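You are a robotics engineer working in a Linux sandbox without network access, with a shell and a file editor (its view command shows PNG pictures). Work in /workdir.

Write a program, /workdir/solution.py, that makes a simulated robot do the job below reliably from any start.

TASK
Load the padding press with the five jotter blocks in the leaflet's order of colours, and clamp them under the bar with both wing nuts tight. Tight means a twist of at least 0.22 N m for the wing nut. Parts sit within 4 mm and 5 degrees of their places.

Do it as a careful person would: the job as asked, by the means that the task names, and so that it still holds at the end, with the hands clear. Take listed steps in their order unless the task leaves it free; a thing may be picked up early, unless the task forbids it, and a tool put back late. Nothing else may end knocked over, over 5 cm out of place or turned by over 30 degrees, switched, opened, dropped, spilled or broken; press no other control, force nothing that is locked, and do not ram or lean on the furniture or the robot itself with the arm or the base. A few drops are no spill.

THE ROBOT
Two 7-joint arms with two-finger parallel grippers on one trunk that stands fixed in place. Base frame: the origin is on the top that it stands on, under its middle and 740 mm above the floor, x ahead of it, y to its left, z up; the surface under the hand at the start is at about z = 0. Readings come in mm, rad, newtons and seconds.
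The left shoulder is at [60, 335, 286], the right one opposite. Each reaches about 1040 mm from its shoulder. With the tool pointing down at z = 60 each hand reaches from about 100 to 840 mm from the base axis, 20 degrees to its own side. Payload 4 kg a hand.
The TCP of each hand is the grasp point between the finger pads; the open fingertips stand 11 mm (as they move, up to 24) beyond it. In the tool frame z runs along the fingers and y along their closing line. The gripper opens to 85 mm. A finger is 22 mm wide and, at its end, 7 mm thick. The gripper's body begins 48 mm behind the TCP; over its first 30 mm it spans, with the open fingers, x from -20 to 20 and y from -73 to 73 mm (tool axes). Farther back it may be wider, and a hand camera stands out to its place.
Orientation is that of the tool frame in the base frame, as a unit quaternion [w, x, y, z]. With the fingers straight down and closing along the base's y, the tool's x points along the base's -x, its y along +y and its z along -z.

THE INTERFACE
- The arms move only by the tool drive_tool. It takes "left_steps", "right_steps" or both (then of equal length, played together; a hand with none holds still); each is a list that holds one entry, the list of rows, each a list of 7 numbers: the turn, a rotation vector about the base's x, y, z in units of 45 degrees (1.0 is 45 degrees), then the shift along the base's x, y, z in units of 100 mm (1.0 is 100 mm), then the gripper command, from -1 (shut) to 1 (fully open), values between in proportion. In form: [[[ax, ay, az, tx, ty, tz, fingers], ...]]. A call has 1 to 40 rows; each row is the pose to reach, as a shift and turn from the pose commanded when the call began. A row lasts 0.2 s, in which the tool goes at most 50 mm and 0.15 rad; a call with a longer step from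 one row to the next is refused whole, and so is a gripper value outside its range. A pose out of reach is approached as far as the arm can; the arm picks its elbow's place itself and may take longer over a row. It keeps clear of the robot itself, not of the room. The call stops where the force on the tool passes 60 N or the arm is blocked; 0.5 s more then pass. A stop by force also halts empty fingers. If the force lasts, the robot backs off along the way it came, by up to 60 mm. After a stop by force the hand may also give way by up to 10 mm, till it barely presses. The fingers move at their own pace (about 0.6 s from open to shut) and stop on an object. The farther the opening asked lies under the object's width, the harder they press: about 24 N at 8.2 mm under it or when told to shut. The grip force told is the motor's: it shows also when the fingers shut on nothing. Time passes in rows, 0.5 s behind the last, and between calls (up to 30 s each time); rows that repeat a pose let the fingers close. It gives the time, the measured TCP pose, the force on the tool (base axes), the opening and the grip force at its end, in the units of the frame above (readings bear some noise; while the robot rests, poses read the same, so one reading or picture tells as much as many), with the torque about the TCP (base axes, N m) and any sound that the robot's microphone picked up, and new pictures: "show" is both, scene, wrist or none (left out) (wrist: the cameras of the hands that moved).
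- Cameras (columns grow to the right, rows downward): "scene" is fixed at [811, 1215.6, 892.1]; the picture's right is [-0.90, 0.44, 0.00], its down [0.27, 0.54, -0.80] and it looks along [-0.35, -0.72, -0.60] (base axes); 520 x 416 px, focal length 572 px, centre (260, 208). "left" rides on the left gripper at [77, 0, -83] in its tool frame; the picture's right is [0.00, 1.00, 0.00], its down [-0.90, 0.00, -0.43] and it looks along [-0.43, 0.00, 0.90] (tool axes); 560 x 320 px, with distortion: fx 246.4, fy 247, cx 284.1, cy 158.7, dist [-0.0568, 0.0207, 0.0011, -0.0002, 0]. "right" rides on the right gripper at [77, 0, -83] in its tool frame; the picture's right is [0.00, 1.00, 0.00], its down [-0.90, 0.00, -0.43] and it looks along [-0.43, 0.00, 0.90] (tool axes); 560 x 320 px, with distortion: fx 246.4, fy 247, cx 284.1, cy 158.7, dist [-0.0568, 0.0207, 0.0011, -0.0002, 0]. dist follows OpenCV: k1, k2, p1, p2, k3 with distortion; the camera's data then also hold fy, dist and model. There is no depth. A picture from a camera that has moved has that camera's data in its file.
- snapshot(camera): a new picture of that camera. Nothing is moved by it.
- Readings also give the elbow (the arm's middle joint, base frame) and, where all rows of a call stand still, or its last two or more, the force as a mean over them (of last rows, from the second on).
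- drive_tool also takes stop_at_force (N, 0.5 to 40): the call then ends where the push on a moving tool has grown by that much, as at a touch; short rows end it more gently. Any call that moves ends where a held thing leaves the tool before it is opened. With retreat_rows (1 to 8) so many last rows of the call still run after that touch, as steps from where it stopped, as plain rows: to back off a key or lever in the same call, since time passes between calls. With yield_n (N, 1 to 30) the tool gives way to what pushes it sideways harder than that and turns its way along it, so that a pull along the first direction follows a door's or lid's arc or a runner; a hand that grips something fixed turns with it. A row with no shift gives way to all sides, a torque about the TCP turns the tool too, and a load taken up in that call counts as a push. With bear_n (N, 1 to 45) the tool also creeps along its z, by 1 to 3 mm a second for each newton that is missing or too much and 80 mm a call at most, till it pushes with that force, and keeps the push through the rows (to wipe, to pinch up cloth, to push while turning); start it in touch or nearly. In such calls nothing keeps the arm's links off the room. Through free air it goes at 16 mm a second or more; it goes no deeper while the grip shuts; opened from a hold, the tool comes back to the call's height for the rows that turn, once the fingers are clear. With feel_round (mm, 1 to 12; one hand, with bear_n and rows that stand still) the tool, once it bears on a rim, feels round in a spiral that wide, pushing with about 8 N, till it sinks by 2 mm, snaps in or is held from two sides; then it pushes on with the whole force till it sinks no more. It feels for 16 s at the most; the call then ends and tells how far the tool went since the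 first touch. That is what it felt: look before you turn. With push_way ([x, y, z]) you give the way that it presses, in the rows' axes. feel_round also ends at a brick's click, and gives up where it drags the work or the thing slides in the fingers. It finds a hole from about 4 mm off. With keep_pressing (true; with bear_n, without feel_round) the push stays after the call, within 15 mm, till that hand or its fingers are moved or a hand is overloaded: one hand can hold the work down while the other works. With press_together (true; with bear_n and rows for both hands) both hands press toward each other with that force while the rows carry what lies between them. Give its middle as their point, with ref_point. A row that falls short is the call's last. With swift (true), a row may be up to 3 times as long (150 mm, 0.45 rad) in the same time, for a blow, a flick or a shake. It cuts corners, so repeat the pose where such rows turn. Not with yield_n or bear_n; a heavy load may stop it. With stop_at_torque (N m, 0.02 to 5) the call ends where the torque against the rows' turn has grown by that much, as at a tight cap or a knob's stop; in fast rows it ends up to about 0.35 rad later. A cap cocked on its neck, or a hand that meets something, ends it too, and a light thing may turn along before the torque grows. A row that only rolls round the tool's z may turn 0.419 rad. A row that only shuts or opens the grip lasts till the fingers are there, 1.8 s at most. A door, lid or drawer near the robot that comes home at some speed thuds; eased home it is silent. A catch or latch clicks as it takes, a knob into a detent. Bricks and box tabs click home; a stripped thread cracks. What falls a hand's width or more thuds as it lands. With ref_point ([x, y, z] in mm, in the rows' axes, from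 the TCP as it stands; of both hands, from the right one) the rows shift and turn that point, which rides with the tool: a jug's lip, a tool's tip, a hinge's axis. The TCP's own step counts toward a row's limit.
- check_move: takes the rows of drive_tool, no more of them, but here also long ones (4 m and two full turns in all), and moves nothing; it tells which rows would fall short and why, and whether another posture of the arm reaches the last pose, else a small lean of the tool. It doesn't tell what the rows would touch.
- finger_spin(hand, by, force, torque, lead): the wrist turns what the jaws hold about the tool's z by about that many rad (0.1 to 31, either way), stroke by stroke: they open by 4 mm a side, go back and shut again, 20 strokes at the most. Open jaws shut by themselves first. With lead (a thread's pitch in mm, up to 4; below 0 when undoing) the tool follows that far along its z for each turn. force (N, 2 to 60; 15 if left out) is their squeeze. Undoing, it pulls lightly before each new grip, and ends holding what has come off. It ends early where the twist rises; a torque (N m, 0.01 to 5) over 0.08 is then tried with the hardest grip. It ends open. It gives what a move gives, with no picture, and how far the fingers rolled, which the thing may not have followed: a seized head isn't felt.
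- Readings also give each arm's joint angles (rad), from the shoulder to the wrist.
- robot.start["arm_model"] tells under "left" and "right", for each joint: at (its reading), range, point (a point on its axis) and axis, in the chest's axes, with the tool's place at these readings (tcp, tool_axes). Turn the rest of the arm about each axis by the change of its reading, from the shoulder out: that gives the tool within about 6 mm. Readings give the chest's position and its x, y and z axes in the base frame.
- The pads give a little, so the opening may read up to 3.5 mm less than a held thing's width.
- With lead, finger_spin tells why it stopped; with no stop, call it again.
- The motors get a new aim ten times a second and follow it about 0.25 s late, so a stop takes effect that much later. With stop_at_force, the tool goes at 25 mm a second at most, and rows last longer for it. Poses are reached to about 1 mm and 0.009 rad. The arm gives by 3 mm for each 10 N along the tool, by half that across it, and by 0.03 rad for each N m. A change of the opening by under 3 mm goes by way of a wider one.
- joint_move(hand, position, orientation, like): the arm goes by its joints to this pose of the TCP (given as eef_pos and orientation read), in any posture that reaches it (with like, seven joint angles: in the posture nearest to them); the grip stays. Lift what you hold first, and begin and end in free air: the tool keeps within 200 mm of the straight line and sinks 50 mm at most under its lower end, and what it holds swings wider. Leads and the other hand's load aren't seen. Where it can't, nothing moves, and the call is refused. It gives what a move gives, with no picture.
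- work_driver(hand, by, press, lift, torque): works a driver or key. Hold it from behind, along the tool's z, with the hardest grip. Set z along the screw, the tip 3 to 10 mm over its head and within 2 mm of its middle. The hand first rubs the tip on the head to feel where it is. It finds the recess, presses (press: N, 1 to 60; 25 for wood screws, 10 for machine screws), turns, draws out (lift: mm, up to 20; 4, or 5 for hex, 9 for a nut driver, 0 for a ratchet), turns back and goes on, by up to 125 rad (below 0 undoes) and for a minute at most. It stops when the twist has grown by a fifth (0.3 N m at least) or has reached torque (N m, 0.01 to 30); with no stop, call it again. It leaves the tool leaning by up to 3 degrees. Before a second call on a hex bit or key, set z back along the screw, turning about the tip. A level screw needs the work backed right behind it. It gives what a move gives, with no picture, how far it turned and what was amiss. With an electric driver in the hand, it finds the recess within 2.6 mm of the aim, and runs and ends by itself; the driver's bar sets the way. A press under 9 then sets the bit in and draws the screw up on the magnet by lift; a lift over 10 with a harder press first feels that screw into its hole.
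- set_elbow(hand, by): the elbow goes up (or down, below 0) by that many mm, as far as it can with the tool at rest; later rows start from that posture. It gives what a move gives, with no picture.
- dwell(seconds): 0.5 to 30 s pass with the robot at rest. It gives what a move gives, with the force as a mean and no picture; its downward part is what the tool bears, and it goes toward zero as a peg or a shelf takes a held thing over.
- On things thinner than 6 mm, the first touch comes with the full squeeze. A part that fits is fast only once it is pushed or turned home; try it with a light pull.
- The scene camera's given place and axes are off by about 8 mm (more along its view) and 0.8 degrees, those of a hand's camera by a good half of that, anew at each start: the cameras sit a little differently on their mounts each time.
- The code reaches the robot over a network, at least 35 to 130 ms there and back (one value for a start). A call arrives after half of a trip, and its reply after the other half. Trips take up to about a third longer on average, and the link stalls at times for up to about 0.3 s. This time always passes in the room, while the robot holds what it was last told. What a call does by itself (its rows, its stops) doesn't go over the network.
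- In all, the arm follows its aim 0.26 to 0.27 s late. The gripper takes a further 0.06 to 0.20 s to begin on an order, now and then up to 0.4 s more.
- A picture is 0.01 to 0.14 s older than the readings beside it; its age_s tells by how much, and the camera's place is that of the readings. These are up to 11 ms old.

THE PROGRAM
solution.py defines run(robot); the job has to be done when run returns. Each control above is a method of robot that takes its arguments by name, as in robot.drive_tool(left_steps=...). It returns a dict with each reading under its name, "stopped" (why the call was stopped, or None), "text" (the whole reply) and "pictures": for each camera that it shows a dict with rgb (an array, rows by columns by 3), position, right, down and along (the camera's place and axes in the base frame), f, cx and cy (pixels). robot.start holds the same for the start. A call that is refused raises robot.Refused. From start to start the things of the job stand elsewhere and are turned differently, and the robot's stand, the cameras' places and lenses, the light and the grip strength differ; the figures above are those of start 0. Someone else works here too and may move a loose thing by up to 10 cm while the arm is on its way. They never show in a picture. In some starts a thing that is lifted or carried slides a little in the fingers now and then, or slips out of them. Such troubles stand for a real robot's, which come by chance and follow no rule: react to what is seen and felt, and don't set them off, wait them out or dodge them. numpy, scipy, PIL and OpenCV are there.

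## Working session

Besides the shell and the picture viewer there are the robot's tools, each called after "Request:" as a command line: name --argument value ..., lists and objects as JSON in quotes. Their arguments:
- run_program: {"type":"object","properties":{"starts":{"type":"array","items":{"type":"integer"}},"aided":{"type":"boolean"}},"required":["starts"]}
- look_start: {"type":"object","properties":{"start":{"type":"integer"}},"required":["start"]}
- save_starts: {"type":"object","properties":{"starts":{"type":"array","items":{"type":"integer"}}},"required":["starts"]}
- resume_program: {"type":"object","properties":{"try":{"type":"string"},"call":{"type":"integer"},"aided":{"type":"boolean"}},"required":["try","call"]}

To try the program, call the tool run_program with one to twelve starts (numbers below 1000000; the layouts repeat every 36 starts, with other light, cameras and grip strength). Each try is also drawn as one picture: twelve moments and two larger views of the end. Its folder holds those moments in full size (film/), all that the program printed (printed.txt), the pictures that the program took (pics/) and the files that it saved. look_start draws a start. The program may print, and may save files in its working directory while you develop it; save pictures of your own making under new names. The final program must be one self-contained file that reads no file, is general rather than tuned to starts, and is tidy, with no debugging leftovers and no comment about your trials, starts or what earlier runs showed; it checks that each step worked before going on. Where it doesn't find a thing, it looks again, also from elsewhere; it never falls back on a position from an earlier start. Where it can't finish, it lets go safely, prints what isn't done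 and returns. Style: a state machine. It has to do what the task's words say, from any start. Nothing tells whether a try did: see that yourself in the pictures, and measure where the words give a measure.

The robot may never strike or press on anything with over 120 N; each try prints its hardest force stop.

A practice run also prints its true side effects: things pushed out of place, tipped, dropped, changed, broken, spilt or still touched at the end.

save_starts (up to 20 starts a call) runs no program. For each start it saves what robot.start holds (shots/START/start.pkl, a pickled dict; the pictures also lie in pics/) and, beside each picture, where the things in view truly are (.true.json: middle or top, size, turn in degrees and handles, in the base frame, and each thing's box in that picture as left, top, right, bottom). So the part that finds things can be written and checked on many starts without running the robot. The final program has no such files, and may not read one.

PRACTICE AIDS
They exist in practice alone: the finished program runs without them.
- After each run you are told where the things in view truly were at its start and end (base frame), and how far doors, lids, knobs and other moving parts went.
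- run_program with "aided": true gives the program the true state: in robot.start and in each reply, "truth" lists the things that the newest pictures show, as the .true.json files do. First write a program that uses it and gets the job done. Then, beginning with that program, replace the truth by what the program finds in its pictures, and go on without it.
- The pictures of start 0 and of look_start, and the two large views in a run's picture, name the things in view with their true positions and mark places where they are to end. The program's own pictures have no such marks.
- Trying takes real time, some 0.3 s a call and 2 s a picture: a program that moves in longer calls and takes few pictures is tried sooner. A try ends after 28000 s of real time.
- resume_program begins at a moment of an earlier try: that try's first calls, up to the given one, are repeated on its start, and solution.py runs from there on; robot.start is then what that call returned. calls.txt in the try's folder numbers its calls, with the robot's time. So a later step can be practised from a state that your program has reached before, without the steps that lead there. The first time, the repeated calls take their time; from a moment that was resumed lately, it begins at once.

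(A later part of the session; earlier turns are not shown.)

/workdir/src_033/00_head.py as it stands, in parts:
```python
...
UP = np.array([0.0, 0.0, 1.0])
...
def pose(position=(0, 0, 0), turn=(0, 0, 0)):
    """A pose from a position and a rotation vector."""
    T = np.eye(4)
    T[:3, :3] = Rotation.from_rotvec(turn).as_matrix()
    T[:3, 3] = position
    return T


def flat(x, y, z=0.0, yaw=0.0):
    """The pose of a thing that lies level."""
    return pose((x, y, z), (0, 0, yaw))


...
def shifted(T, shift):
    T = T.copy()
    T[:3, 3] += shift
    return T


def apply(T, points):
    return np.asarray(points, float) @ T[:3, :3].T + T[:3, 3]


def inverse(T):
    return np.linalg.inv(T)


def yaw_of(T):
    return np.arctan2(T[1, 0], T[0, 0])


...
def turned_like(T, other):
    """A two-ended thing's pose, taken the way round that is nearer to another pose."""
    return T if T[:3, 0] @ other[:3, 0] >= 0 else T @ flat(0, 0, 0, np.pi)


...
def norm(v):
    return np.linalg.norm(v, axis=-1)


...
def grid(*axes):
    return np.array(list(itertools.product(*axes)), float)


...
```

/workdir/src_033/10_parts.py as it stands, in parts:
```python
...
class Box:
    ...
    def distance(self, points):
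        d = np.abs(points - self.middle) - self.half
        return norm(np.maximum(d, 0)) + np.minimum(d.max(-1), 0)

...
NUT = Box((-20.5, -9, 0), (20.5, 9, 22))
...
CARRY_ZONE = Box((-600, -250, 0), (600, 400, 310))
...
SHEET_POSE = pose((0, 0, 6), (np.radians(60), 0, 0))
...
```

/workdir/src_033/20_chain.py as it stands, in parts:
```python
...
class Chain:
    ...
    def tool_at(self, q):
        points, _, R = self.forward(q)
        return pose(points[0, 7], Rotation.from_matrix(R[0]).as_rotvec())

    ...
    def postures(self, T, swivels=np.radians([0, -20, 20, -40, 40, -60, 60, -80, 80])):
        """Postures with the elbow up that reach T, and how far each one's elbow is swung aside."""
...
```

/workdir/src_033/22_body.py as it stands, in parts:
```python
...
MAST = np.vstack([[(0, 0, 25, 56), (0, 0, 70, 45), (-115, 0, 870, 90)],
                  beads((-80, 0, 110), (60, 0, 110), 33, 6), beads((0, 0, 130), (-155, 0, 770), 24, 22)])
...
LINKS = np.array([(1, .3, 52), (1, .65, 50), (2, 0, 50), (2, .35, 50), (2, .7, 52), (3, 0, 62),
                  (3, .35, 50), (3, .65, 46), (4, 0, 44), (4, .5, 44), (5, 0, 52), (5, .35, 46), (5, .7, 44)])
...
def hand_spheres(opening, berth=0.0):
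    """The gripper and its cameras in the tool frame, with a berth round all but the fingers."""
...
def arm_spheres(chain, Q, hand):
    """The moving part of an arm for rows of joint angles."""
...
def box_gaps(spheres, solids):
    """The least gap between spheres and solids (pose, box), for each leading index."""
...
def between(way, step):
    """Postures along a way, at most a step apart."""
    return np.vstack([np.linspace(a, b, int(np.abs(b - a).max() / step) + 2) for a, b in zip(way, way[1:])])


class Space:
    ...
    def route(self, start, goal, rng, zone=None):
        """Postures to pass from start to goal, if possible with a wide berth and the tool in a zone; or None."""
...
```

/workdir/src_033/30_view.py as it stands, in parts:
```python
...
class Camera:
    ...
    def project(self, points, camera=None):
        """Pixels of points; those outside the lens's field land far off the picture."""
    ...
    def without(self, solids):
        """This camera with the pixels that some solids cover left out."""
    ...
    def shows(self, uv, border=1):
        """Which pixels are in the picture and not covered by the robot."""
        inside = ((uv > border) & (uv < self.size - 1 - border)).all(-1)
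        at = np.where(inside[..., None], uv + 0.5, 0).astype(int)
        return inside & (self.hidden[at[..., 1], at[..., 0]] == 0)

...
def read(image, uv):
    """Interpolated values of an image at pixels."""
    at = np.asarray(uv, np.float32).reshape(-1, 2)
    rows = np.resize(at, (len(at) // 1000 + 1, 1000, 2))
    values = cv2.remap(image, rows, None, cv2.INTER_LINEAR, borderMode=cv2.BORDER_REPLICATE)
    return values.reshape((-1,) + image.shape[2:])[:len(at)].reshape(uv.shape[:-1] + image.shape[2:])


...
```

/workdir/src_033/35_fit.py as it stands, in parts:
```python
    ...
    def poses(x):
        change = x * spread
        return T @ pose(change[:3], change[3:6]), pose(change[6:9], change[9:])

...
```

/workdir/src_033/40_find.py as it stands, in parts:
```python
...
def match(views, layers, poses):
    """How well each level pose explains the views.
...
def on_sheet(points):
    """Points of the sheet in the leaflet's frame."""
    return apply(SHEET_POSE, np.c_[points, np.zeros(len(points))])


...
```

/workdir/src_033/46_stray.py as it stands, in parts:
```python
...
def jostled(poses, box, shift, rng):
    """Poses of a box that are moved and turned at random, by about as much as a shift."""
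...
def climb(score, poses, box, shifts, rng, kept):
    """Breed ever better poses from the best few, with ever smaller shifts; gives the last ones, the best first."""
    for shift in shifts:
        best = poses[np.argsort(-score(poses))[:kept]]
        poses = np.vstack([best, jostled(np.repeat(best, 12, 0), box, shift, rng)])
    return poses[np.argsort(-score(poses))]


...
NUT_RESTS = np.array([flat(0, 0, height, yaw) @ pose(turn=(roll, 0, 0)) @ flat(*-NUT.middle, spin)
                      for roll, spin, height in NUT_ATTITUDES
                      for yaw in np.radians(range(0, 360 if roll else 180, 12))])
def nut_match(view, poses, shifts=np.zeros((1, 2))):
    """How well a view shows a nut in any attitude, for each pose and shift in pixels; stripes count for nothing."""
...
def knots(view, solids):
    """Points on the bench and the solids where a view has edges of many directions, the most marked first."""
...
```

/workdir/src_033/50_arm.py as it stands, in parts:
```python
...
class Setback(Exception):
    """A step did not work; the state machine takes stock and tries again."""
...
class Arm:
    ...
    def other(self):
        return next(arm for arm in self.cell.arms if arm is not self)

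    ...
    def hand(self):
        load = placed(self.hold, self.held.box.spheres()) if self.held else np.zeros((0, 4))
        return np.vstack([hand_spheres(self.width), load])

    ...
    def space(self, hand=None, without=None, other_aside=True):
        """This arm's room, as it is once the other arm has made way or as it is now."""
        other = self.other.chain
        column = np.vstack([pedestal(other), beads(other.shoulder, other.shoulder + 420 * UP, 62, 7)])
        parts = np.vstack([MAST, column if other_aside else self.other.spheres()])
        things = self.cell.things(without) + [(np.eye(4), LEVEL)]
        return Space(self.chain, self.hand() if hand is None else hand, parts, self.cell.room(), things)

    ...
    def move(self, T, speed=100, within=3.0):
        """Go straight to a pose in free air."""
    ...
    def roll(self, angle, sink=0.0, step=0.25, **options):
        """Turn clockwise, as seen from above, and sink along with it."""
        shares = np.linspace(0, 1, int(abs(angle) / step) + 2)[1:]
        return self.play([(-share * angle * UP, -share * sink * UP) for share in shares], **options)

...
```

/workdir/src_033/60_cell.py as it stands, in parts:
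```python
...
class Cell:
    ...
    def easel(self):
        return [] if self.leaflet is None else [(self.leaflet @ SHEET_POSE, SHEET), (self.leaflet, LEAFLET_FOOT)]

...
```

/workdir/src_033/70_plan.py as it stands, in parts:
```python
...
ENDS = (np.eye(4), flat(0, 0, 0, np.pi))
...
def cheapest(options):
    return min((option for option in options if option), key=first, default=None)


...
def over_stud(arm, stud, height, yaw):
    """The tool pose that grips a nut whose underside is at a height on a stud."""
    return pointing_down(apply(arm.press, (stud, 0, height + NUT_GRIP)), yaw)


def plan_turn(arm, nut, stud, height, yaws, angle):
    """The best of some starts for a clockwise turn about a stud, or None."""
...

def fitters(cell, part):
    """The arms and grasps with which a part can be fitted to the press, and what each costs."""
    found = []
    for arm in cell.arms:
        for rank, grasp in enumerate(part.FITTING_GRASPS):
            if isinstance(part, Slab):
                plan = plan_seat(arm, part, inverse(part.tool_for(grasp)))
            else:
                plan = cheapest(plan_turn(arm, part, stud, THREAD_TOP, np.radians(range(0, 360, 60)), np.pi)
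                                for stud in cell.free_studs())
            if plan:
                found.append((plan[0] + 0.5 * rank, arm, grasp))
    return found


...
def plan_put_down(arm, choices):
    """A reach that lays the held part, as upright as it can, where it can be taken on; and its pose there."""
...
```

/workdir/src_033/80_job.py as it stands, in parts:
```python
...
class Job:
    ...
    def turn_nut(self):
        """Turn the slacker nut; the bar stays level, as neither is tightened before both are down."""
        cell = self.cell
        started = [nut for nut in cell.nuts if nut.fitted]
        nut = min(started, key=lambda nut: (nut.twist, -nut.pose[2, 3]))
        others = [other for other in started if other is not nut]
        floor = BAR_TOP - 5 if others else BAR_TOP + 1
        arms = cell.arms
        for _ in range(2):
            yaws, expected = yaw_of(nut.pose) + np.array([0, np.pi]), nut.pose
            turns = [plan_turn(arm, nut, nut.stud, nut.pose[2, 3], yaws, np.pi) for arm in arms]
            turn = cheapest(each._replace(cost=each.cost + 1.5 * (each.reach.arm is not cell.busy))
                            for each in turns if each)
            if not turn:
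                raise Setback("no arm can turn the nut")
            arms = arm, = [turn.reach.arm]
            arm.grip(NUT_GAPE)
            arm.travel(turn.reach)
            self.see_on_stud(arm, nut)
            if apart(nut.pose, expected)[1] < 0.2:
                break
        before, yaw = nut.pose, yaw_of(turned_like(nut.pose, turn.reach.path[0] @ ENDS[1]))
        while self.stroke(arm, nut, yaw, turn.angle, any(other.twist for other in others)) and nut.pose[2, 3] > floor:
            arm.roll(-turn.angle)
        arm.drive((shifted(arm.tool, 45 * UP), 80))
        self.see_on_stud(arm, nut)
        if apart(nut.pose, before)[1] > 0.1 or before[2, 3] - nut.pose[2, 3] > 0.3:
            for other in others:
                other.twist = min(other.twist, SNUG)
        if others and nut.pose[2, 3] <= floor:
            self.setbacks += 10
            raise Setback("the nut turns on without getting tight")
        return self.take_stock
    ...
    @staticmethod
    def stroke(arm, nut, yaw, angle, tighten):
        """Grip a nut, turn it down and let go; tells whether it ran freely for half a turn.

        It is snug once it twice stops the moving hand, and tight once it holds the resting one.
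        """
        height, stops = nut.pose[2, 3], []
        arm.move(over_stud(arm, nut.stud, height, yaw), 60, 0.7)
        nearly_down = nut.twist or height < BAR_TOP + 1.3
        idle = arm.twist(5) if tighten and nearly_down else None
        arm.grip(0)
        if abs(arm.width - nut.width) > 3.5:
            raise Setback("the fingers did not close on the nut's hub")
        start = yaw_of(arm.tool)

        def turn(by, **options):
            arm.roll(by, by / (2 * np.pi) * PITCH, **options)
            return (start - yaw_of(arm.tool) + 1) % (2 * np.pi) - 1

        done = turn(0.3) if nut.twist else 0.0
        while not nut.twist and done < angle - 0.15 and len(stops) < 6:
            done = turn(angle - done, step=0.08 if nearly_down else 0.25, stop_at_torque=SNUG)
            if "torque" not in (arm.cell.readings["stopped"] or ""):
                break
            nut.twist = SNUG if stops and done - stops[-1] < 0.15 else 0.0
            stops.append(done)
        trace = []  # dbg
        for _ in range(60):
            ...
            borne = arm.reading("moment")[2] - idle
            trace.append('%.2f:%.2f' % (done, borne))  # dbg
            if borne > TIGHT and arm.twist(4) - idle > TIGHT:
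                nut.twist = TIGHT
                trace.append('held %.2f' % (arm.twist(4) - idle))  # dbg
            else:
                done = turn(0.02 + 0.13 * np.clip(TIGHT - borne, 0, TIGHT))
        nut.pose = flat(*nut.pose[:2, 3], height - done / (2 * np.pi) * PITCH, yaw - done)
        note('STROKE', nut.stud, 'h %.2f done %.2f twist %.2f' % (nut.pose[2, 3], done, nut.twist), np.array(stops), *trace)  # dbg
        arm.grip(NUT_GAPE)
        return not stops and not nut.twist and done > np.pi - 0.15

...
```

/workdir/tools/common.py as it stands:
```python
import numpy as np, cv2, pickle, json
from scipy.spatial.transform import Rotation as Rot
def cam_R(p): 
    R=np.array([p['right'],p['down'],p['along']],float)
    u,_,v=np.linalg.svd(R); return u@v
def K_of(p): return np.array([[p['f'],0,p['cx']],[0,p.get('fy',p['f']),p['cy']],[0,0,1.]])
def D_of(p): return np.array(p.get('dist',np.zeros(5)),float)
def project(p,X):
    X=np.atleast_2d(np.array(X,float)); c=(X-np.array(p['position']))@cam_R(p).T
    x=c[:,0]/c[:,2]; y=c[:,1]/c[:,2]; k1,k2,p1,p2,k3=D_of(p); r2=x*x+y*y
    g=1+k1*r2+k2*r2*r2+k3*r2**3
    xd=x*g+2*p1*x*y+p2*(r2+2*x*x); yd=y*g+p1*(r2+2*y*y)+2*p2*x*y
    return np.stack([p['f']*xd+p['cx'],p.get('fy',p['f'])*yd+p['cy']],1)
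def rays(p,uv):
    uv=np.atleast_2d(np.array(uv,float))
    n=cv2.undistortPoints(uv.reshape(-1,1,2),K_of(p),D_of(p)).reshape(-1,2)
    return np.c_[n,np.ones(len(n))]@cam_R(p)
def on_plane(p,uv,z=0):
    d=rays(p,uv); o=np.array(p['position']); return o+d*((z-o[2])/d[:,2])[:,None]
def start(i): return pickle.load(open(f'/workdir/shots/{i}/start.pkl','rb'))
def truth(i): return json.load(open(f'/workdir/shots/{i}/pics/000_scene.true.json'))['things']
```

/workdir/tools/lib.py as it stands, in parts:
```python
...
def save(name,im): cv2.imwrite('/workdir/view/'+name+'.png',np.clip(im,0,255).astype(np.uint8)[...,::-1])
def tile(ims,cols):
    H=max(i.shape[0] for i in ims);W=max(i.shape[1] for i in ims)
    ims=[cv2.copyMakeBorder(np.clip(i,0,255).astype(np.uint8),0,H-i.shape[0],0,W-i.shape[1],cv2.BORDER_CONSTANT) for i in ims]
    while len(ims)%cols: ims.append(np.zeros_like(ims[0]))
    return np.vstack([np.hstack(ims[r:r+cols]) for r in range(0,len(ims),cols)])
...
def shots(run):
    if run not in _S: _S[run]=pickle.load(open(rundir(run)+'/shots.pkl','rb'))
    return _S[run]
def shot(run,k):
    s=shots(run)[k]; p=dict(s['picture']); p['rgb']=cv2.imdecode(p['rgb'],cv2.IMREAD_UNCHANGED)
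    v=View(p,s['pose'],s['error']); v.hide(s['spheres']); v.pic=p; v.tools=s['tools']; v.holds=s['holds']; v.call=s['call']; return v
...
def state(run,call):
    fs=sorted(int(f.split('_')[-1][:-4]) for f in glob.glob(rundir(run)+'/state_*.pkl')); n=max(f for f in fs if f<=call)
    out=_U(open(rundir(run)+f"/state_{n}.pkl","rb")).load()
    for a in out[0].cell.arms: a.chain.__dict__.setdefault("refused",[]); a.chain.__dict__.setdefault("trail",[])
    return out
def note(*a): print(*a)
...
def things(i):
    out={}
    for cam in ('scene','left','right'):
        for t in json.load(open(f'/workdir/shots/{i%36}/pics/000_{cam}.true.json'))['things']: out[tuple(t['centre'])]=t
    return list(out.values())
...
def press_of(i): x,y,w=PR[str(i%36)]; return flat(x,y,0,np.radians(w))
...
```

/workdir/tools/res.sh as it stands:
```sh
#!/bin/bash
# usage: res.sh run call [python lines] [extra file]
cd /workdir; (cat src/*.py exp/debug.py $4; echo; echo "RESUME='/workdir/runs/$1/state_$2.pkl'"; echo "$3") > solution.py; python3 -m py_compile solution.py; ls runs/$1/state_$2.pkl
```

```bash
cd /workdir && f() { sed 's/  */ /g; s/ M \[[^]]*\]//' | cut -c1-150; }; grep -v '^known\|picture\|take_stock\|back_off\|plan_fetch' runs/033_start43/log.txt | awk '/RESULT bar/{f=1} f' | grep -v "done 3.1. twist 0.00" | grep -v "^  #.*drive" | grep -v "^  #.*joint.*off ....  *$" | f | head -75
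```

```text
RESULT bar [0.6 -0.0 97.2 | -0.2 0.2 -0.4] 1.0 0.95 1.00
plan wing nut right 0 0 0 0 0 1 1.3 32
== approach call 220 t 439 wing nut
hover [-0.2 0.4 0.0 | 0.0 0.0 -1.0]
== pick call 226 t 466 wing nut
refined [0.2 -0.6 0.0 | 0.0 0.0 0.3] 0.83 0.59
== start_nut call 233 t 475 wing nut
engage 122.9 122.9 121.4 121.4 [-0.5 -0.2 -0.9]
== turn_nut call 245 t 515 wing nut
on stud [-0.7 -0.1 0.0 | 0.0 0.0 -22.5] 0.82 0.54
on stud [-0.8 -0.2 0.0 | 0.0 0.0 0.0] 0.87 0.54
on stud [0.9 0.2 0.0 | 0.0 0.0 1.7] 0.73 0.63
plan wing nut right 0 0 0 0 0 0 2.8 32
== approach call 293 t 604 wing nut
hover [-0.2 0.0 0.0 | 0.0 0.0 -1.7]
== pick call 299 t 634 wing nut
refined [0.4 -0.2 0.0 | 0.0 0.0 1.0] 0.82 0.49
== start_nut call 305 t 643 wing nut
 #309 669.5 joint r [129.7 94.9 338. ] F [ 0. -0.9 -0.6] w 0.0 off 1.74 stopped (right hand): the held thing left the tool heard: thud
SETBACK the wing nut slipped out of the fingers
== search call 310 t 671 wing nut
located [142.8 -23.1 13.1 | 89.2 -95.4 -52.3] 0.60 False [0.31 0.44 0.6 ]
located [142.8 -21.1 1.0 | 3.9 -10.2 82.3] 0.32 True [0.21 0.31 0.32]
located [220.0 227.2 9.0 | 82.0 -57.6 -79.1] 0.28 False [0.14 0.28 0.28]
located [142.8 -22.9 13.9 | 91.8 -98.0 -51.1] 0.59 True [0.31 0.59 0.59]
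found [143.4 -22.9 13.0 | 88.8 -95.0 -53.8] True
plan wing nut right -0.15 0 -1.5707963267948966 -0.7 2.111848394913139 0 6.8 55
== approach call 322 t 722 wing nut
== pick call 325 t 742 wing nut
== put_down call 330 t 752 wing nut
put down at [405.8 137.3 9.0 | 40.1 96.7 103.8]
 #331 757.2 joint r [209.2 -47. 164.4] F [-0.2 0.2 -0.3] w 0.0 off 0.50 stopped (right hand): the held thing left the tool heard: thud
SETBACK the wing nut slipped out of the fingers
== search call 333 t 761 wing nut
located [342.7 -13.1 12.6 | 29.1 145.2 88.5] 0.56 False [0.3 0.32 0.56]
located [342.9 -13.7 13.1 | 16.4 152.6 80.3] 0.58 True [0.32 0.37 0.58]
found [342.9 -14.2 13.0 | 16.9 150.5 85.1] True
plan wing nut right 0.6 0 -1.0471975511965976 0 2.111848394913139 0 10.4 50
== approach call 338 t 779 wing nut
== pick call 340 t 818 wing nut
== put_down call 345 t 826 wing nut
put down at [420.6 203.2 7.0 | 0.0 78.3 162.1]
SETBACK the wing nut slipped out of the fingers
== search call 352 t 857 wing nut
located [615.5 302.9 9.9 | 59.5 -77.0 -43.6] 0.28 False [0.26 0.27 0.28]
located [270.4 198.6 26.5 | 95.9 9.5 -8.4] 0.41 False [0.16 0.19 0.41]
located [268.7 230.8 15.8 | 10.7 13.6 3.0] 0.27 True [0.16 0.27 0.34]
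located [336.1 365.3 0.7 | -7.3 0.1 49.7] 0.36 False [0.14 0.15 0.36]
located [192.0 19.0 15.9 | -1.3 -0.9 -1.3] 0.34 False [0.32 0.33 0.34]
located [347.0 179.8 0.3 | -17.7 0.0 151.4] 0.37 False [0.31 0.33 0.37]
located [343.6 370.8 13.4 | 85.7 -100.9 -55.6] 0.38 False [0.25 0.25 0.38]
located [142.9 285.4 7.6 | -41.2 108.7 116.4] 0.33 False [0.24 0.26 0.33]
located [239.9 -37.1 0.1 | 2.7 2.4 63.0] 0.32 False [0.29 0.3 0.32]
located [17.4 291.6 7.1 | 5.1 101.3 115.8] 0.22 False [0.15 0.19 0.22]
located [735.2 162.1 -1.6 | 1.7 5.3 168.0] 0.37 False [0.29 0.35 0.37]
located [288.0 -322.7 13.5 | 89.8 -94.7 -58.6] 0.26 False [0.17 0.19 0.26]
SETBACK the wing nut is not to be found
== search call 395 t 1036 wing nut
located [341.9 161.1 16.4 | -18.5 -4.1 85.7] 0.37 False [0.25 0.29 0.37]
located [200.5 23.3 16.3 | -0.1 5.4 135.2] 0.27 False [0.13 0.18 0.27]
located [341.3 374.3 11.8 | 79.6 -81.0 -91.4] 0.48 False [0.24 0.24 0.48]
located [339.8 376.9 1.2 | -19.0 -9.2 120.2] 0.30 True [0.25 0.26 0.3 ]
located [175.0 10.8 25.2 | 32.6 103.1 85.3] 0.32 False [0.3 0.3 0.32]
located [826.4 133.0 -0.6 | 2.2 -11.8 162.6] 0.38 False [0.35 0.38 0.38]
located [915.0 232.4 8.8 | 89.1 -9.4 -44.6] 0.38 False [0.35 0.38 0.38]
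SETBACK no viewpoint can be reached
== search call 414 t 1124 wing nut
located [369.7 26.3 8.2 | 4.0 -109.7 -107.8] 0.27 False [0.27 0.27 0.27]
located [259.2 181.4 30.0 | 50.9 -134.9 -63.9] 0.38 False [0.26 0.28 0.38]
located [341.8 372.9 9.9 | 47.9 -87.1 -58.9] 0.40 False [0.13 0.33 0.4 ]
located [341.4 374.0 9.9 | 78.3 -78.0 -91.8] 0.42 True [0.26 0.27 0.42]
found [341.5 374.3 9.0 | 60.7 -81.2 -81.2] True
plan wing nut left 0 0 1.5707963267948966 -0.7 1.5707963267948966 0 3.9 55
== approach call 425 t 1168 wing nut
== pick call 427 t 1181 wing nut
```

```bash
cd /workdir && export OMP_NUM_THREADS=1 OPENBLAS_NUM_THREADS=1; f() { sed 's/  */ /g; s/ M \[[^]]*\]//' | cut -c1-150; }; grep -v '^known\|picture\|take_stock\|^  #\|back_off' runs/033_start37/log.txt | awk '/call 465/{f=1} f' | cut -c1-200 | head -36 | tail -32; grep "STROKE" runs/033_start37/log.txt | cut -c1-50 | awk '{print $2,$4,$6}' | tr '\n' ';'; cat > /tmp/t1.py <<'EOF'
exec(open('/workdir/tools/lib.py').read())
job, st = state('033_start37', 747); c = job.cell
for nut in c.nuts:
    print(nut.stud, nut.twist, np.degrees(yaw_of(nut.pose)), nut.pose[:3, 3])
    for arm in c.arms:
        out = []
        for y in range(0, 360, 15):
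            t = plan_turn(arm, nut, nut.stud, nut.pose[2, 3], [np.radians(y)], np.pi)
            out.append('%d:%s' % (y, '%.1f' % t.angle if t else '-'))
        print(arm.name, ' '.join(out))
EOF
timeout 300 python3 /tmp/t1.py
```

```text
== turn_nut  call 482  t 1000 wing nut
on stud [-0.2 -0.2 0.0 | 0.0 0.0 -0.8] 0.84 0.59
STROKE 80.0 h 114.89 done 0.50 twist 0.20 [] 0.30:-0.08 0.37:0.13 0.42:0.18 0.47:0.29
on stud [0.1 -0.2 0.0 | 0.0 0.0 29.0] 0.84 0.45
== turn_nut  call 501  t 1019 wing nut
on stud [-0.4 -0.2 0.0 | 0.0 0.0 -0.0] 0.80 0.49
STROKE 80.0 h 114.89 done 0.48 twist 0.20 [] 0.30:-0.01 0.38:0.06 0.44:0.21
on stud [0.2 -0.1 0.0 | 0.0 0.0 27.5] 0.78 0.44
== turn_nut  call 520  t 1038 wing nut
on stud [-0.4 -0.2 0.0 | 0.0 0.0 -1.0] 0.81 0.51
STROKE 80.0 h 114.89 done 0.48 twist 0.20 [] 0.30:-0.03 0.37:0.03 0.43:0.24
on stud [0.0 0.0 0.0 | 0.0 0.0 27.5] 0.76 0.40
== turn_nut  call 539  t 1057 wing nut
on stud [-0.2 -0.2 0.0 | 0.0 0.0 -1.5] 0.84 0.46
STROKE 80.0 h 114.88 done 0.51 twist 0.20 [] 0.30:-0.06 0.37:0.15 0.42:0.18 0.47:0.26
on stud [-0.0 0.0 0.0 | 0.0 0.0 29.2] 0.80 0.52
== turn_nut  call 559  t 1078 wing nut
on stud [-0.4 -0.4 0.0 | 0.0 0.0 0.8] 0.82 0.43
STROKE 80.0 h 114.89 done 0.48 twist 0.20 [] 0.30:-0.01 0.37:0.06 0.43:0.23
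on stud [0.1 -0.2 0.0 | 0.0 0.0 26.7] 0.77 0.52
== turn_nut  call 576  t 1096 wing nut
on stud [-0.0 -0.2 0.0 | 0.0 0.0 -1.5] 0.81 0.48
STROKE 80.0 h 114.88 done 0.49 twist 0.20 [] 0.30:-0.09 0.37:0.14 0.42:0.25 0.46:0.29
on stud [0.6 0.1 0.0 | 0.0 0.0 29.2] 0.79 0.53
== turn_nut  call 596  t 1115 wing nut
on stud [-0.2 -0.4 0.0 | 0.0 0.0 -0.0] 0.80 0.56
STROKE 80.0 h 114.88 done 0.51 twist 0.20 [] 0.29:-0.04 0.36:0.10 0.42:0.22 0.47:0.24
on stud [0.1 -0.2 0.0 | 0.0 0.0 29.0] 0.78 0.47
== turn_nut  call 616  t 1135 wing nut
on stud [-0.2 -0.2 0.0 | 0.0 0.0 -1.7] 0.84 0.45
STROKE 80.0 h 114.88 done 0.48 twist 0.20 [] 0.30:-0.08 0.36:0.12 0.42:0.20
on stud [-0.4 -0.2 0.0 | 0.0 0.0 28.3] 0.78 0.50
-80.0 120.97 3.14;-80.0 120.35 3.14;-80.0 119.72 3.14;-80.0 119.10 3.14;-80.0 118.47 3.14;-80.0 117.85 3.15;-80.0 117.22 3.14;-80.0 116.60 3.14;80.0 121.77 3.14;80.0 121.15 3.14;80.0 120.52 3.14;80.0 119.90 3.15;80.0 119.27 3.14;80.0 118.65 3.14;80.0 118.02 3.15;80.0 117.40 3.14;80.0 116.77 3.14;80.0 116.15 3.14;80.0 115.52 3.15;80.0 114.91 3.08;-80.0 115.99 3.14;-80.0 115.37 3.14;-80.0 114.85 2.62;80.0 114.91 0.44;80.0 114.91 0.42;80.0 114.89 0.47;80.0 114.89 0.50;80.0 114.89 0.48;80.0 114.89 0.48;80.0 114.88 0.51;80.0 114.89 0.48;80.0 114.88 0.49;80.0 114.88 0.51;80.0 114.88 0.48;80.0 114.88 0.49;80.0 114.88 0.48;80.0 114.88 0.48;80.0 114.88 0.47;80.0 114.88 0.48;80.0 114.87 0.51;-80.0 0.2 -29.042167077281423 [175.28 -69.91 114.93]
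left 0:2.0 15:2.3 30:2.6 45:2.9 60:3.1 75:3.1 90:3.1 105:3.1 120:3.1 135:3.1 150:3.1 165:3.1 180:3.1 195:3.1 210:3.1 225:3.1 240:3.1 255:3.1 270:3.1 285:3.1 300:3.1 315:1.1 330:1.4 345:1.7
right 0:3.1 15:3.1 30:3.1 45:3.1 60:3.1 75:3.1 90:3.1 105:3.1 120:3.1 135:1.7 150:2.0 165:2.0 180:1.7 195:2.0 210:2.3 225:2.6 240:2.9 255:3.1 270:3.1 285:3.1 300:3.1 315:3.1 330:3.1 345:3.1
80.0 0.2 104.11997657431823 [ 174.9  -230.11  114.96]
left 0:1.7 15:- 30:- 45:- 60:- 75:- 90:- 105:0.6 120:0.6 135:0.9 150:1.1 165:1.4 180:1.7 195:2.0 210:2.3 225:2.6 240:2.9 255:3.1 270:3.1 285:- 300:0.6 315:0.9 330:1.1 345:1.4
right 0:- 15:- 30:- 45:- 60:- 75:- 90:- 105:- 120:- 135:- 150:- 165:- 180:- 195:- 210:- 225:- 240:- 255:- 270:- 285:- 300:- 315:- 330:- 345:-
```

```bash
cd /workdir && export OMP_NUM_THREADS=1 OPENBLAS_NUM_THREADS=1; cat > /tmp/t2.py <<'EOF'
src = open('/workdir/tools/lib.py').read(); exec(src)
import re, inspect
seen = {}
for d in sorted(glob.glob('runs/033_start*') + glob.glob('runs/032_start*') + glob.glob('runs/029_start*') + glob.glob('runs/02[0-8]_start11')):
    n = int(d.split('start')[1]) % 36
    try: calls = re.findall(r'== turn_nut  call (\d+)', open(d + '/log.txt').read())
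    except Exception: continue
    if calls: seen[n] = (d[5:], int(calls[-1]))
print(len(seen)); done = {}; res = {}
for n, (run, call) in sorted(seen.items()):
    job, st = state(run, call); c = job.cell
    key = tuple(np.round(press_of(n)[:2, [0, 3]].ravel(), 0))
    if key in done: continue
    done[key] = n
    for nut in c.nuts:
        if not nut.fitted: continue
        A = np.zeros((2, 36))
        for i, arm in enumerate(c.arms):
            for k in range(36):
                t = plan_turn(arm, nut, nut.stud, 115, [np.radians(10 * k)], 1.8)
                A[i, k] = t.angle if t else 0
        best = A.max(0); b = np.maximum(best[:18], best[18:])
        lead = np.maximum(b, np.where(np.roll(b, 2) > 0, np.roll(b, 2) + 0.35, 0))
        res[n, nut.stud] = A
        if b.min() < 1.7: print(n, nut.stud, nut.pose[:2, 3].round(), 'min %.1f with lead %.1f' % (b.min(), lead.min()), flush=True)
pickle.dump(res, open('/tmp/t2.pkl', 'wb')); print(len(done))
EOF
timeout 570 python3 /tmp/t2.py
```

```text
35
1 80.0 [ 175. -230.] min 0.0 with lead 0.8
4 80.0 [ -3. 180.] min 0.8 with lead 1.1
```

```bash
cd /workdir && export OMP_NUM_THREADS=1 OPENBLAS_NUM_THREADS=1; f() { sed 's/  */ /g; s/ M \[[^]]*\]//' | cut -c1-150; }; grep -v '^known\|picture\|take_stock\|back_off\|plan_fetch' runs/033_start43/log.txt | awk '/approach  call 338/{f=1} f' | head -24 | f; grep "^leaflet" runs/033_start43/log.txt; cat > /tmp/l1.py <<'EOF'
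exec(open('/workdir/tools/lib.py').read())
run = '033_start43'
job, st = state(run, 340); c = job.cell
print('leaflet est middle', apply(c.leaflet @ SHEET_POSE, (0, 148, 0)), np.degrees(yaw_of(c.leaflet)))
import re
# the hand's gap to the easel at every logged picture
for k, s in enumerate(shots(run)):
    g = box_gaps(s['spheres'][len(MAST):], c.easel())
    if g < 30: print(k, s['call'], '%.0f' % g)
EOF
timeout 300 python3 /tmp/l1.py; python3 - <<'EOF'
import re, numpy as np
for l in open('/workdir/runs/033_start43/log.txt'):
    m = re.match(r'  #(\d+) \S+ (joint|drive) (.) \[([^\]]*)\] F \[([^\]]*)\]', l)
    if m and m[2] == 'joint' and np.linalg.norm(np.array(m[5].split(), float)) > 2.6: print(l[:130].strip())
EOF
```

```text
== approach call 338 t 779 wing nut
 #339 810.3 drive r [342.6 -5. 133.1] F [ 0.1 -0.7 0.6] w 49.8 
 #340 817.5 joint r [344. 4.6 180. ] F [ 0.5 -0.1 0.9] w 49.8 off 0.03 
== pick call 340 t 818 wing nut
 #341 819.1 drive r [345.3 3.5 63. ] F [-0.2 0.3 0.3] w 49.8 
 #342 819.9 drive r [344.3 6. 58.3] F [ 0.3 0.2 -0.6] w 49.8 
 #343 822.2 drive r [344. 4.4 27.7] F [ 0.1 -0.4 0.5] w 49.8 
 #344 823.6 drive r [343.6 4.9 28.6] F [-0.8 0.7 2.1] w 14.8 
 #345 825.8 drive r [344. 5.1 180.5] F [ 1. -0.1 -1. ] w 10.9 
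== put_down call 345 t 826 wing nut
put down at [420.6 203.2 7.0 | 0.0 78.3 162.1]
 #346 841.0 joint r [311.9 34. 142.4] F [-0.8 0.5 0. ] w 10.9 off 0.01 
 #347 843.5 joint r [411. 8.3 179.9] F [ 0.4 0.5 -0.8] w 10.9 off 0.01 
 #348 848.0 joint r [384.8 120.1 167. ] F [ 0.2 0.2 -1.4] w 10.9 off 0.01 
 #349 852.2 joint r [381.1 147.7 116.7] F [-0.3 0.4 -0.7] w 10.9 off 0.10 
 #350 853.6 drive r [401. 192.8 60.6] F [ 1.6 0.3 -0.3] w 0.2 
SETBACK the wing nut slipped out of the fingers
 #351 854.8 drive r [400.6 192. 60.3] F [-0.2 0. 0.3] w 52.4 
 #352 857.4 drive r [364. 143.1 147.5] F [ 0.3 -0.4 0.5] w 52.4 
== search call 352 t 857 wing nut
 #354 864.6 joint r [382.6 115.5 182.6] F [0.4 0.8 0.1] w 52.8 off 0.02 
 #355 868.9 joint r [411. 8.2 180.3] F [ 0. -1.1 0. ] w 52.4 off 0.01 
 #356 877.5 joint r [370.8 206. 171.7] F [-0.2 -0.2 -0.6] w 52.4 off 0.04 
located [615.5 302.9 9.9 | 59.5 -77.0 -43.6] 0.28 False [0.26 0.27 0.28]
leaflet [-89.2 217.1 0.0 | 0.0 0.0 -13.3] 1.47 {0: 'blue', 1: 'green', 2: 'yellow', 3: 'orange', 4: 'pink'}
leaflet est middle [481.11 -30.32 134.17] -148.1821176613396
```

```bash
cd /workdir && export OMP_NUM_THREADS=1 OPENBLAS_NUM_THREADS=1; cat > /tmp/l2.py <<'EOF'
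exec(open('/workdir/tools/lib.py').read())
out = []
for d in sorted(glob.glob('runs/033_start*') + glob.glob('runs/032_start*')):
    n = int(d.split('start')[1]); job, st = state(d[5:], 100); c = job.cell
    t = [t for t in things(n) if 'leaflet' in t['name']] if 'name' in things(n)[0] else None
    if t is None: print(things(n)[0]); break
    if not t: continue
    p = apply(inverse(c.leaflet), t[0]['centre']); out.append(p); print(n, p.round(), end='; ')
print(np.mean(out, 0), np.std(out, 0), t[0])
EOF
timeout 300 python3 /tmp/l2.py
```

```text
28 [ -0.  93. 133.]; 29 [ -4. 100. 133.]; 30 [ -4.  98. 133.]; 31 [ -9.  91. 133.]; 32 [ -2.  92. 133.]; 33 [ -0.  97. 133.]; 34 [ -5.  95. 133.]; 56 [ -1.  90. 133.]; 57 [ -2.  95. 133.]; 60 [ -4.  91. 133.]; 61 [  1.  91. 133.]; 71 [ -5.  87. 133.]; 36 [ -4.  97. 133.]; 37 [  1. 102. 133.]; 38 [ -3.  94. 133.]; 39 [ -4.  90. 133.]; 41 [ -5.  91. 133.]; 43 [ -4.  95. 133.]; 44 [  0. 101. 133.]; 45 [ -3.  89. 133.]; 46 [ -8. 103. 133.]; 97 [ -6.  94. 133.]; [ -3.11  94.3  133.  ] [2.5  4.26 0.  ] {'name': 'leaflet', 'centre': [364.0, -270.0, 133.0], 'size': [420.0, 193.0, 265.0], 'yaw': -176.0, 'tilt': 0, 'foot_top_z': [0.0, 265.0], 'box': [-4, -6, 217, 250]}
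```

```bash
cd /workdir && export OMP_NUM_THREADS=1 OPENBLAS_NUM_THREADS=1; cat > /tmp/l3.py <<'EOF'
exec(open('/workdir/tools/lib.py').read())
run = '033_start43'; job, st = state(run, 340); c = job.cell; ref = None
for k, s in enumerate(shots(run)):
    if s['error'] != 0.025: continue
    v = shot(run, k); g = v.rgb.mean(2).astype(np.float32)
    uv = v.project(apply(c.leaflet, on_sheet(grid(range(-180, 181, 30), range(30, 280, 30)))))
    ok = v.shows(uv, 8)
    if ref is None: ref, okr = g, ok; continue
    p = np.float32(uv[ok & okr]).reshape(-1, 1, 2)
    if len(p) < 5: print(k, s['call'], 'hidden'); continue
    q, stt, err = cv2.calcOpticalFlowPyrLK(np.uint8(ref.clip(0, 255)), np.uint8(g.clip(0, 255)), p, None, winSize=(15, 15), maxLevel=1)
    print(k, s['call'], len(p), np.median((q - p)[:, 0], 0))
EOF
timeout 300 python3 /tmp/l3.py
```

```text
3 6 117 [ 0. -0.]
13 28 117 [-0.01  0.  ]
42 166 117 [-0. -0.]
63 311 117 [ 0.01 -0.01]
68 334 117 [ 0.01 -0.  ]
71 353 108 [-0.94 -0.46]
84 396 117 [-0.89 -0.53]
92 415 90 [-0.77 -0.53]
97 438 92 [-0.88 -0.43]
108 473 113 [-1.04 -0.45]
```

```bash
cd /workdir && export OMP_NUM_THREADS=1 OPENBLAS_NUM_THREADS=1; cat > /tmp/l4.py <<'EOF'
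exec(open('/workdir/tools/lib.py').read())
run = '033_start43'
job, st = state(run, 338); c = job.cell; r = job.plan.reach; arm = r.arm
def show(tag, Q, hand):
    S = arm_spheres(arm.chain, Q, hand)
    for T, box in c.easel():
        d = box.distance((S[..., :3] - T[:3, 3]) @ T[:3, :3]) - S[..., 3]
        i, j = np.unravel_index(d.argmin(), d.shape); print(tag, 'gap %.0f' % d.min(), 'at', i, 'of', len(Q), 'sphere', j - len(LINKS), S[i, j], apply(inverse(T), S[i, j, :3]))
show('pick', r.postures, hand_spheres(50))
way = arm.space().route(arm.joints, r.postures[-1], c.rng, None); show('approach', between([arm.joints] + way, 0.03), arm.hand())
job, st = state(run, 345); c = job.cell; arm = job.plan.reach.arm
reach, spot = plan_put_down(arm, job.choices); print(spot[:3, 3])
way = arm.space().route(arm.joints, reach.postures[-1], c.rng, (c.press, CARRY_ZONE))
print(np.array([arm.joints] + way)); print(np.array([arm.chain.tool_at(q)[:3, 3] for q in way]))
for a, b in zip([arm.joints] + way, way): show('carry', between([a, b], 0.03), arm.hand())
print(hand_spheres(50).round(0)[[8, 9, 18, 19, 20, 21, 22]])
EOF
timeout 300 python3 /tmp/l4.py
```

```text
pick gap 7 at 0 of 4 sphere 11 [375.01  -0.11  18.66   5.5 ] [74.23  7.16 12.92]
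pick gap 64 at 0 of 4 sphere 18 [355.7   -5.39 150.7   25.  ] [ 93.42 -13.31 150.7 ]
approach gap 41 at 0 of 75 sphere 4 [360.69 -37.95 145.81  14.  ] [106.35 129.57  55.19]
approach gap 45 at 0 of 75 sphere 4 [360.69 -37.95 145.81  14.  ] [106.35  16.99 145.81]
[420.64 203.19   7.05]
[[ 1.14  0.74  0.02  1.36  0.38  1.51 -2.52]
 [ 0.79  0.34  0.22  2.05 -0.78  0.44 -2.04]
 [ 0.86  0.61 -0.05  2.1  -2.69  0.3   0.54]]
[[410.82   7.79 180.08]
 [380.44 147.55 116.43]]
carry gap 26 at 39 of 40 sphere 18 [362.65 -96.53 225.88  25.  ] [135.56 224.33  51.22]
carry gap 57 at 39 of 40 sphere 24 [424.14  10.08 157.91  14.  ] [ 27.12   9.63 157.91]
carry gap 26 at 0 of 87 sphere 18 [362.65 -96.53 225.88  25.  ] [135.56 224.33  51.22]
carry gap 57 at 0 of 87 sphere 24 [424.14  10.08 157.91  14.  ] [ 27.12   9.63 157.91]
[[  80.    8.  -94.   25.]
 [  48.   22. -165.   27.]
 [  80.   -8.  -94.   25.]
 [  48.  -22. -165.   27.]
 [   0.    0. -105.   42.]
 [   0.    0. -145.   42.]
 [  52.    0. -122.   20.]]
```

```bash
cd /workdir && export OMP_NUM_THREADS=1 OPENBLAS_NUM_THREADS=1; cat > /tmp/v1.py <<'EOF'
exec(open('/workdir/tools/lib.py').read())
run = '033_start43'; P = np.array([341.5, 374.3, 8]); ims = []
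for k, s in enumerate(shots(run)):
    if not 352 < s['call'] < 426 or s['error'] == 0.025: continue
    v = shot(run, k); uv = v.project(P)
    if v.shows(uv[None], 8)[0] and norm(P - v.eye) < 420:
        im = cv2.getRectSubPix(v.rgb, (70, 70), tuple(map(float, uv))); im = cv2.resize(im, None, fx=3.5, fy=3.5, interpolation=cv2.INTER_CUBIC) * 1.3
        cv2.putText(im, '%d d%d' % (k, norm(P - v.eye)), (3, 14), 0, 0.5, (255, 0, 0), 1); ims.append(im)
save('n43', tile(ims, 5)); print(len(ims))
EOF
timeout 300 python3 /tmp/v1.py
```

```text
7
```

View /workdir/view/n43.png

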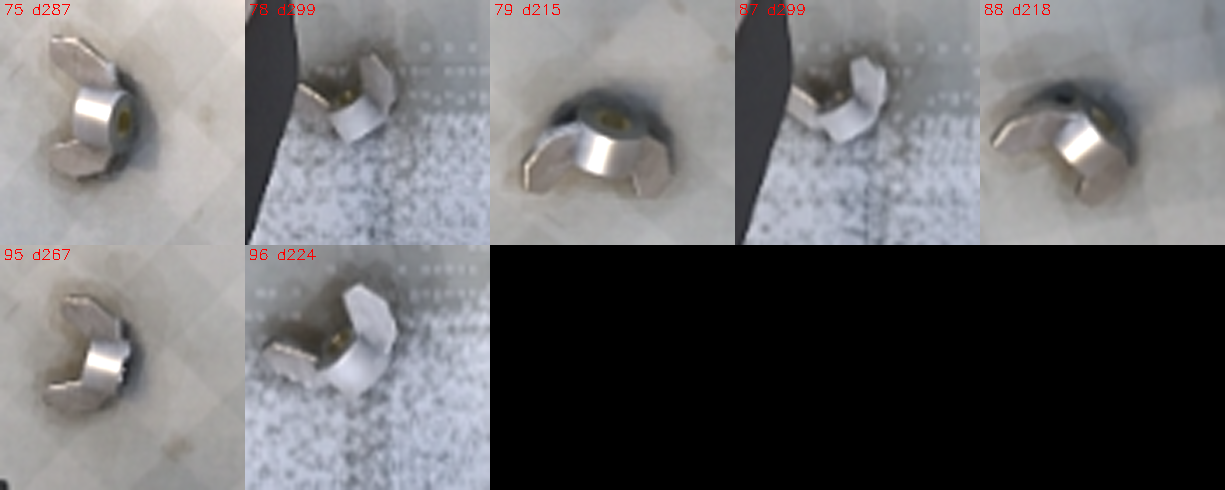

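```bash
cd /workdir && export OMP_NUM_THREADS=1 OPENBLAS_NUM_THREADS=1; cat > /tmp/v2.py <<'EOF'
exec(open('/workdir/tools/lib.py').read())
run = '033_start43'; P = np.array([341.5, 374.3, 9]); rng = np.random.default_rng(0)
steps = grid(*[np.arange(-10, 10.1, 2)] * 2, [0]); cls = np.r_[[0] * 15, [1] * 30, [2] * 30, [3] * 30]
job, st = state(run, 395); c = job.cell
for k in (75, 78, 79, 87, 88, 95, 96):
    view = shot(run, k).without(c.easel()); poses = flat(*P - 9 * UP) @ NUT_RESTS
    kn = knots(view, c.things()); d = norm(kn - P); rank = np.flatnonzero(d < 14)[:1]
    scores = nut_match(view, poses, view.project(P + steps) - view.project(P)); out = []
    for a in range(4):
        s = np.where((cls == a)[:, None], scores, -9); rest, step = np.unravel_index(s.argmax(), s.shape); T = shifted(poses[rest], steps[step])
        score = lambda ps: nut_match(view, ps)[:, 0] - 0.004 * ((ps[:, 2] - T[2]) @ np.r_[NUT.middle, 1]) ** 2
        best = climb(score, jostled(np.repeat(T[None], 200, 0), NUT, 1.5, rng), NUT, (1.5, 1.1, 0.8, 0.5, 0.3), rng, 8)[0]
        out.append('%.2f>%.2f r%d p%d' % (s.max(), score(best[None])[0], np.degrees(np.arctan2(best[2, 1], best[2, 2])), np.degrees(np.arcsin(best[2, 0]))))
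    print(k, 'knot rank', rank, 'nearest %.0f' % d[:18].min(), ' | '.join(out))
EOF
timeout 300 python3 /tmp/v2.py
```

```text
75 knot rank [0] nearest 4 0.32>0.35 r3 p-3 | 0.30>0.39 r77 p20 | 0.31>0.36 r79 p-16 | 0.26>0.35 r126 p4
78 knot rank [0] nearest 2 0.32>0.43 r-6 p-9 | 0.25>0.30 r85 p10 | 0.26>0.39 r95 p-6 | 0.32>0.44 r124 p-3
79 knot rank [0] nearest 6 0.33>0.37 r-3 p-3 | 0.28>0.32 r85 p6 | 0.33>0.37 r78 p-11 | 0.23>0.31 r124 p-1
87 knot rank [0] nearest 12 0.28>0.38 r-1 p1 | 0.29>0.31 r86 p2 | 0.37>0.47 r96 p-17 | 0.30>0.37 r116 p5
88 knot rank [0] nearest 3 0.32>0.41 r-9 p-2 | 0.30>0.35 r94 p11 | 0.32>0.40 r93 p-6 | 0.25>0.31 r116 p3
95 knot rank [0] nearest 4 0.30>0.40 r-8 p6 | 0.32>0.35 r88 p13 | 0.28>0.36 r106 p-2 | 0.32>0.39 r117 p0
96 knot rank [0] nearest 12 0.27>0.34 r-3 p4 | 0.25>0.32 r87 p7 | 0.31>0.49 r92 p-18 | 0.31>0.46 r111 p-15
```

```bash
cd /workdir && python3 - <<'EOF'
def sub(f, a, b):
    f = 'src/' + f; s = open(f).read(); assert s.count(a) == 1, (f, a, s.count(a)); open(f, 'w').write(s.replace(a, b))
sub('70_plan.py', '''def fitters(cell, part):''', '''def plan_stroke(cell, nut, arms):
    """The best turn of a nut on its stud, and by how much the hand starts ahead of its wings; or None.

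    The pads have play on the wings, so a hand that is short of room can begin where that play ends.
    """
    options = []
    for arm, lead in itertools.product(arms, (0, 0.25, 0.5)):
        yaws = yaw_of(nut.pose) - lead + np.array([0, np.pi])
        turn = plan_turn(arm, nut, nut.stud, nut.pose[2, 3], yaws, np.pi)
        options.append(turn and (turn.cost + 3 * lead + 1.5 * (arm is not cell.busy), turn, lead))
    return cheapest(options)


def fitters(cell, part):''')
sub('80_job.py', '''            yaws, expected = yaw_of(nut.pose) + np.array([0, np.pi]), nut.pose
            turns = [plan_turn(arm, nut, nut.stud, nut.pose[2, 3], yaws, np.pi) for arm in arms]
            turn = cheapest(each._replace(cost=each.cost + 1.5 * (each.reach.arm is not cell.busy))
                            for each in turns if each)
            if not turn:
                raise Setback("no arm can turn the nut")
            arms = arm, = [turn.reach.arm]
''', '''            plan, expected = plan_stroke(cell, nut, arms), nut.pose
            if not plan:
                self.setbacks += 10
                raise Setback("no arm can turn the nut")
            _, turn, lead = plan
            arms = arm, = [turn.reach.arm]
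''')
sub('80_job.py', '''        before, yaw = nut.pose, yaw_of(turned_like(nut.pose, turn.reach.path[0] @ ENDS[1]))
        while self.stroke(arm, nut, yaw, turn.angle, any(other.twist for other in others)) and nut.pose[2, 3] > floor:
''', '''        before, yaw = nut.pose, yaw_of(turned_like(nut.pose, turn.reach.path[0] @ ENDS[1]))
        tighten = any(other.twist for other in others)
        while self.stroke(arm, nut, yaw, lead, turn.angle, tighten) and nut.pose[2, 3] > floor:
''')
sub('80_job.py', 'def stroke(arm, nut, yaw, angle, tighten):', 'def stroke(arm, nut, yaw, lead, angle, tighten):')
sub('80_job.py', 'arm.move(over_stud(arm, nut.stud, height, yaw), 60, 0.7)', 'arm.move(over_stud(arm, nut.stud, height, yaw - lead), 60, 0.7)')
sub('80_job.py', 'if abs(arm.width - nut.width) > 3.5:', 'if abs(arm.width - nut.width) > 3.5 + 8 * lead:')
sub('80_job.py', 'done = turn(0.3) if nut.twist else 0.0', 'done = turn(0.3 - lead) if nut.twist and lead < 0.3 else 0.0')
sub('80_job.py', "note('STROKE', nut.stud, 'h %.2f done %.2f twist %.2f' % (nut.pose[2, 3], done, nut.twist),", "note('STROKE', nut.stud, 'h %.2f done %.2f twist %.2f lead %.2f/%.1f w %.1f' % (nut.pose[2, 3], done, nut.twist, lead, angle, arm.width),")
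EOF
grep -n "== turn_nut" runs/033_start37/log.txt | head -5; tools/res.sh 033_start37 432 "" exp/breakaway.py
```

```text
377:== turn_nut  call 238  t 528 wing nut
500:== turn_nut  call 329  t 721 wing nut
594:== turn_nut  call 407  t 882 wing nut
626:== turn_nut  call 432  t 937 wing nut
643:== turn_nut  call 449  t 964 wing nut
runs/033_start37/state_432.pkl
```

```bash
cd /workdir && tools/res.sh 033_start37 432 ""; export OMP_NUM_THREADS=1 OPENBLAS_NUM_THREADS=1; cat > /tmp/g1.py <<'EOF'
exec(open('/workdir/tools/lib.py').read())
import re
# views of searches for a nut, with the place where the nut was found in the end
data = []
for d in sorted(glob.glob('runs/033_start*') + glob.glob('runs/032_start*') + glob.glob('runs/029_start*')):
    run = d[5:]; cur = []; st = None; k = None
    for l in open(d + '/log.txt'):
        if l.startswith('== search') and 'nut' in l: st = int(l.split()[3])
        elif l.startswith('== pick') or l.startswith('== search'): st = None; cur = []
        m = re.match(r'  #\d+ picture (\d+)', l)
        if m: k = int(m[1])
        if st and l.startswith('located'): cur.append((k, st))
        if st and l.startswith('found') and cur:
            v = np.array(l.split('[')[1].split(']')[0].replace('|', '').split(), float); T = pose(v[:3], np.radians(v[3:]))
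            data += [(run, k, s, T) for k, s in cur]; cur = []
pickle.dump(data, open('/tmp/nutviews.pkl', 'wb')); print(len(data))
EOF
timeout 100 python3 /tmp/g1.py
```

```text
runs/033_start37/state_432.pkl
86
```

Request:
resume_program --try "033_start37" --call 432

```text
start 37: the program ran to its end; ended at 1237 s after 256 calls; force stops 0; side effects: none; picture: runs/034_start37/film.png
truly, at the start (base frame, mm): jotter block middle [315.0, -52.0, 8.0], turned -78.0 degrees; jotter block middle [-55.0, -239.0, 8.0], turned 9.0 degrees; jotter block middle [223.0, 86.0, 8.0], turned 47.0 degrees; jotter block middle [296.0, 256.0, 8.0], turned 115.0 degrees; jotter block middle [43.0, 159.0, 8.0], turned 29.0 degrees; pressing bar middle [218.0, -567.0, 9.0], turned -42.0 degrees; wing nut middle [290.0, -203.0, 11.0], turned -60.0 degrees; wing nut middle [-66.0, -358.0, 11.0], turned -51.0 degrees; leaflet middle [514.0, -122.0, 133.0], turned -89.0 degrees
truly, at the end (base frame, mm): jotter block middle [175.0, -151.0, 25.0], turned -90.0 degrees; jotter block middle [176.0, -151.0, 41.0], turned 90.0 degrees; jotter block middle [175.0, -151.0, 57.0], turned -90.0 degrees; jotter block middle [175.0, -149.0, 73.0], turned -90.0 degrees; jotter block middle [175.0, -151.0, 89.0], turned -90.0 degrees; pressing bar middle [176.0, -151.0, 106.0], turned 90.0 degrees; wing nut middle [175.0, -70.0, 126.0], turned -38.0 degrees; wing nut middle [175.0, -230.0, 126.0], turned 69.0 degrees; leaflet middle [514.0, -122.0, 133.0], turned -89.0 degrees
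Done: the blocks are clamped under the bar, and both nuts resist 0.42 N m.
cpu 7 calls 688
```

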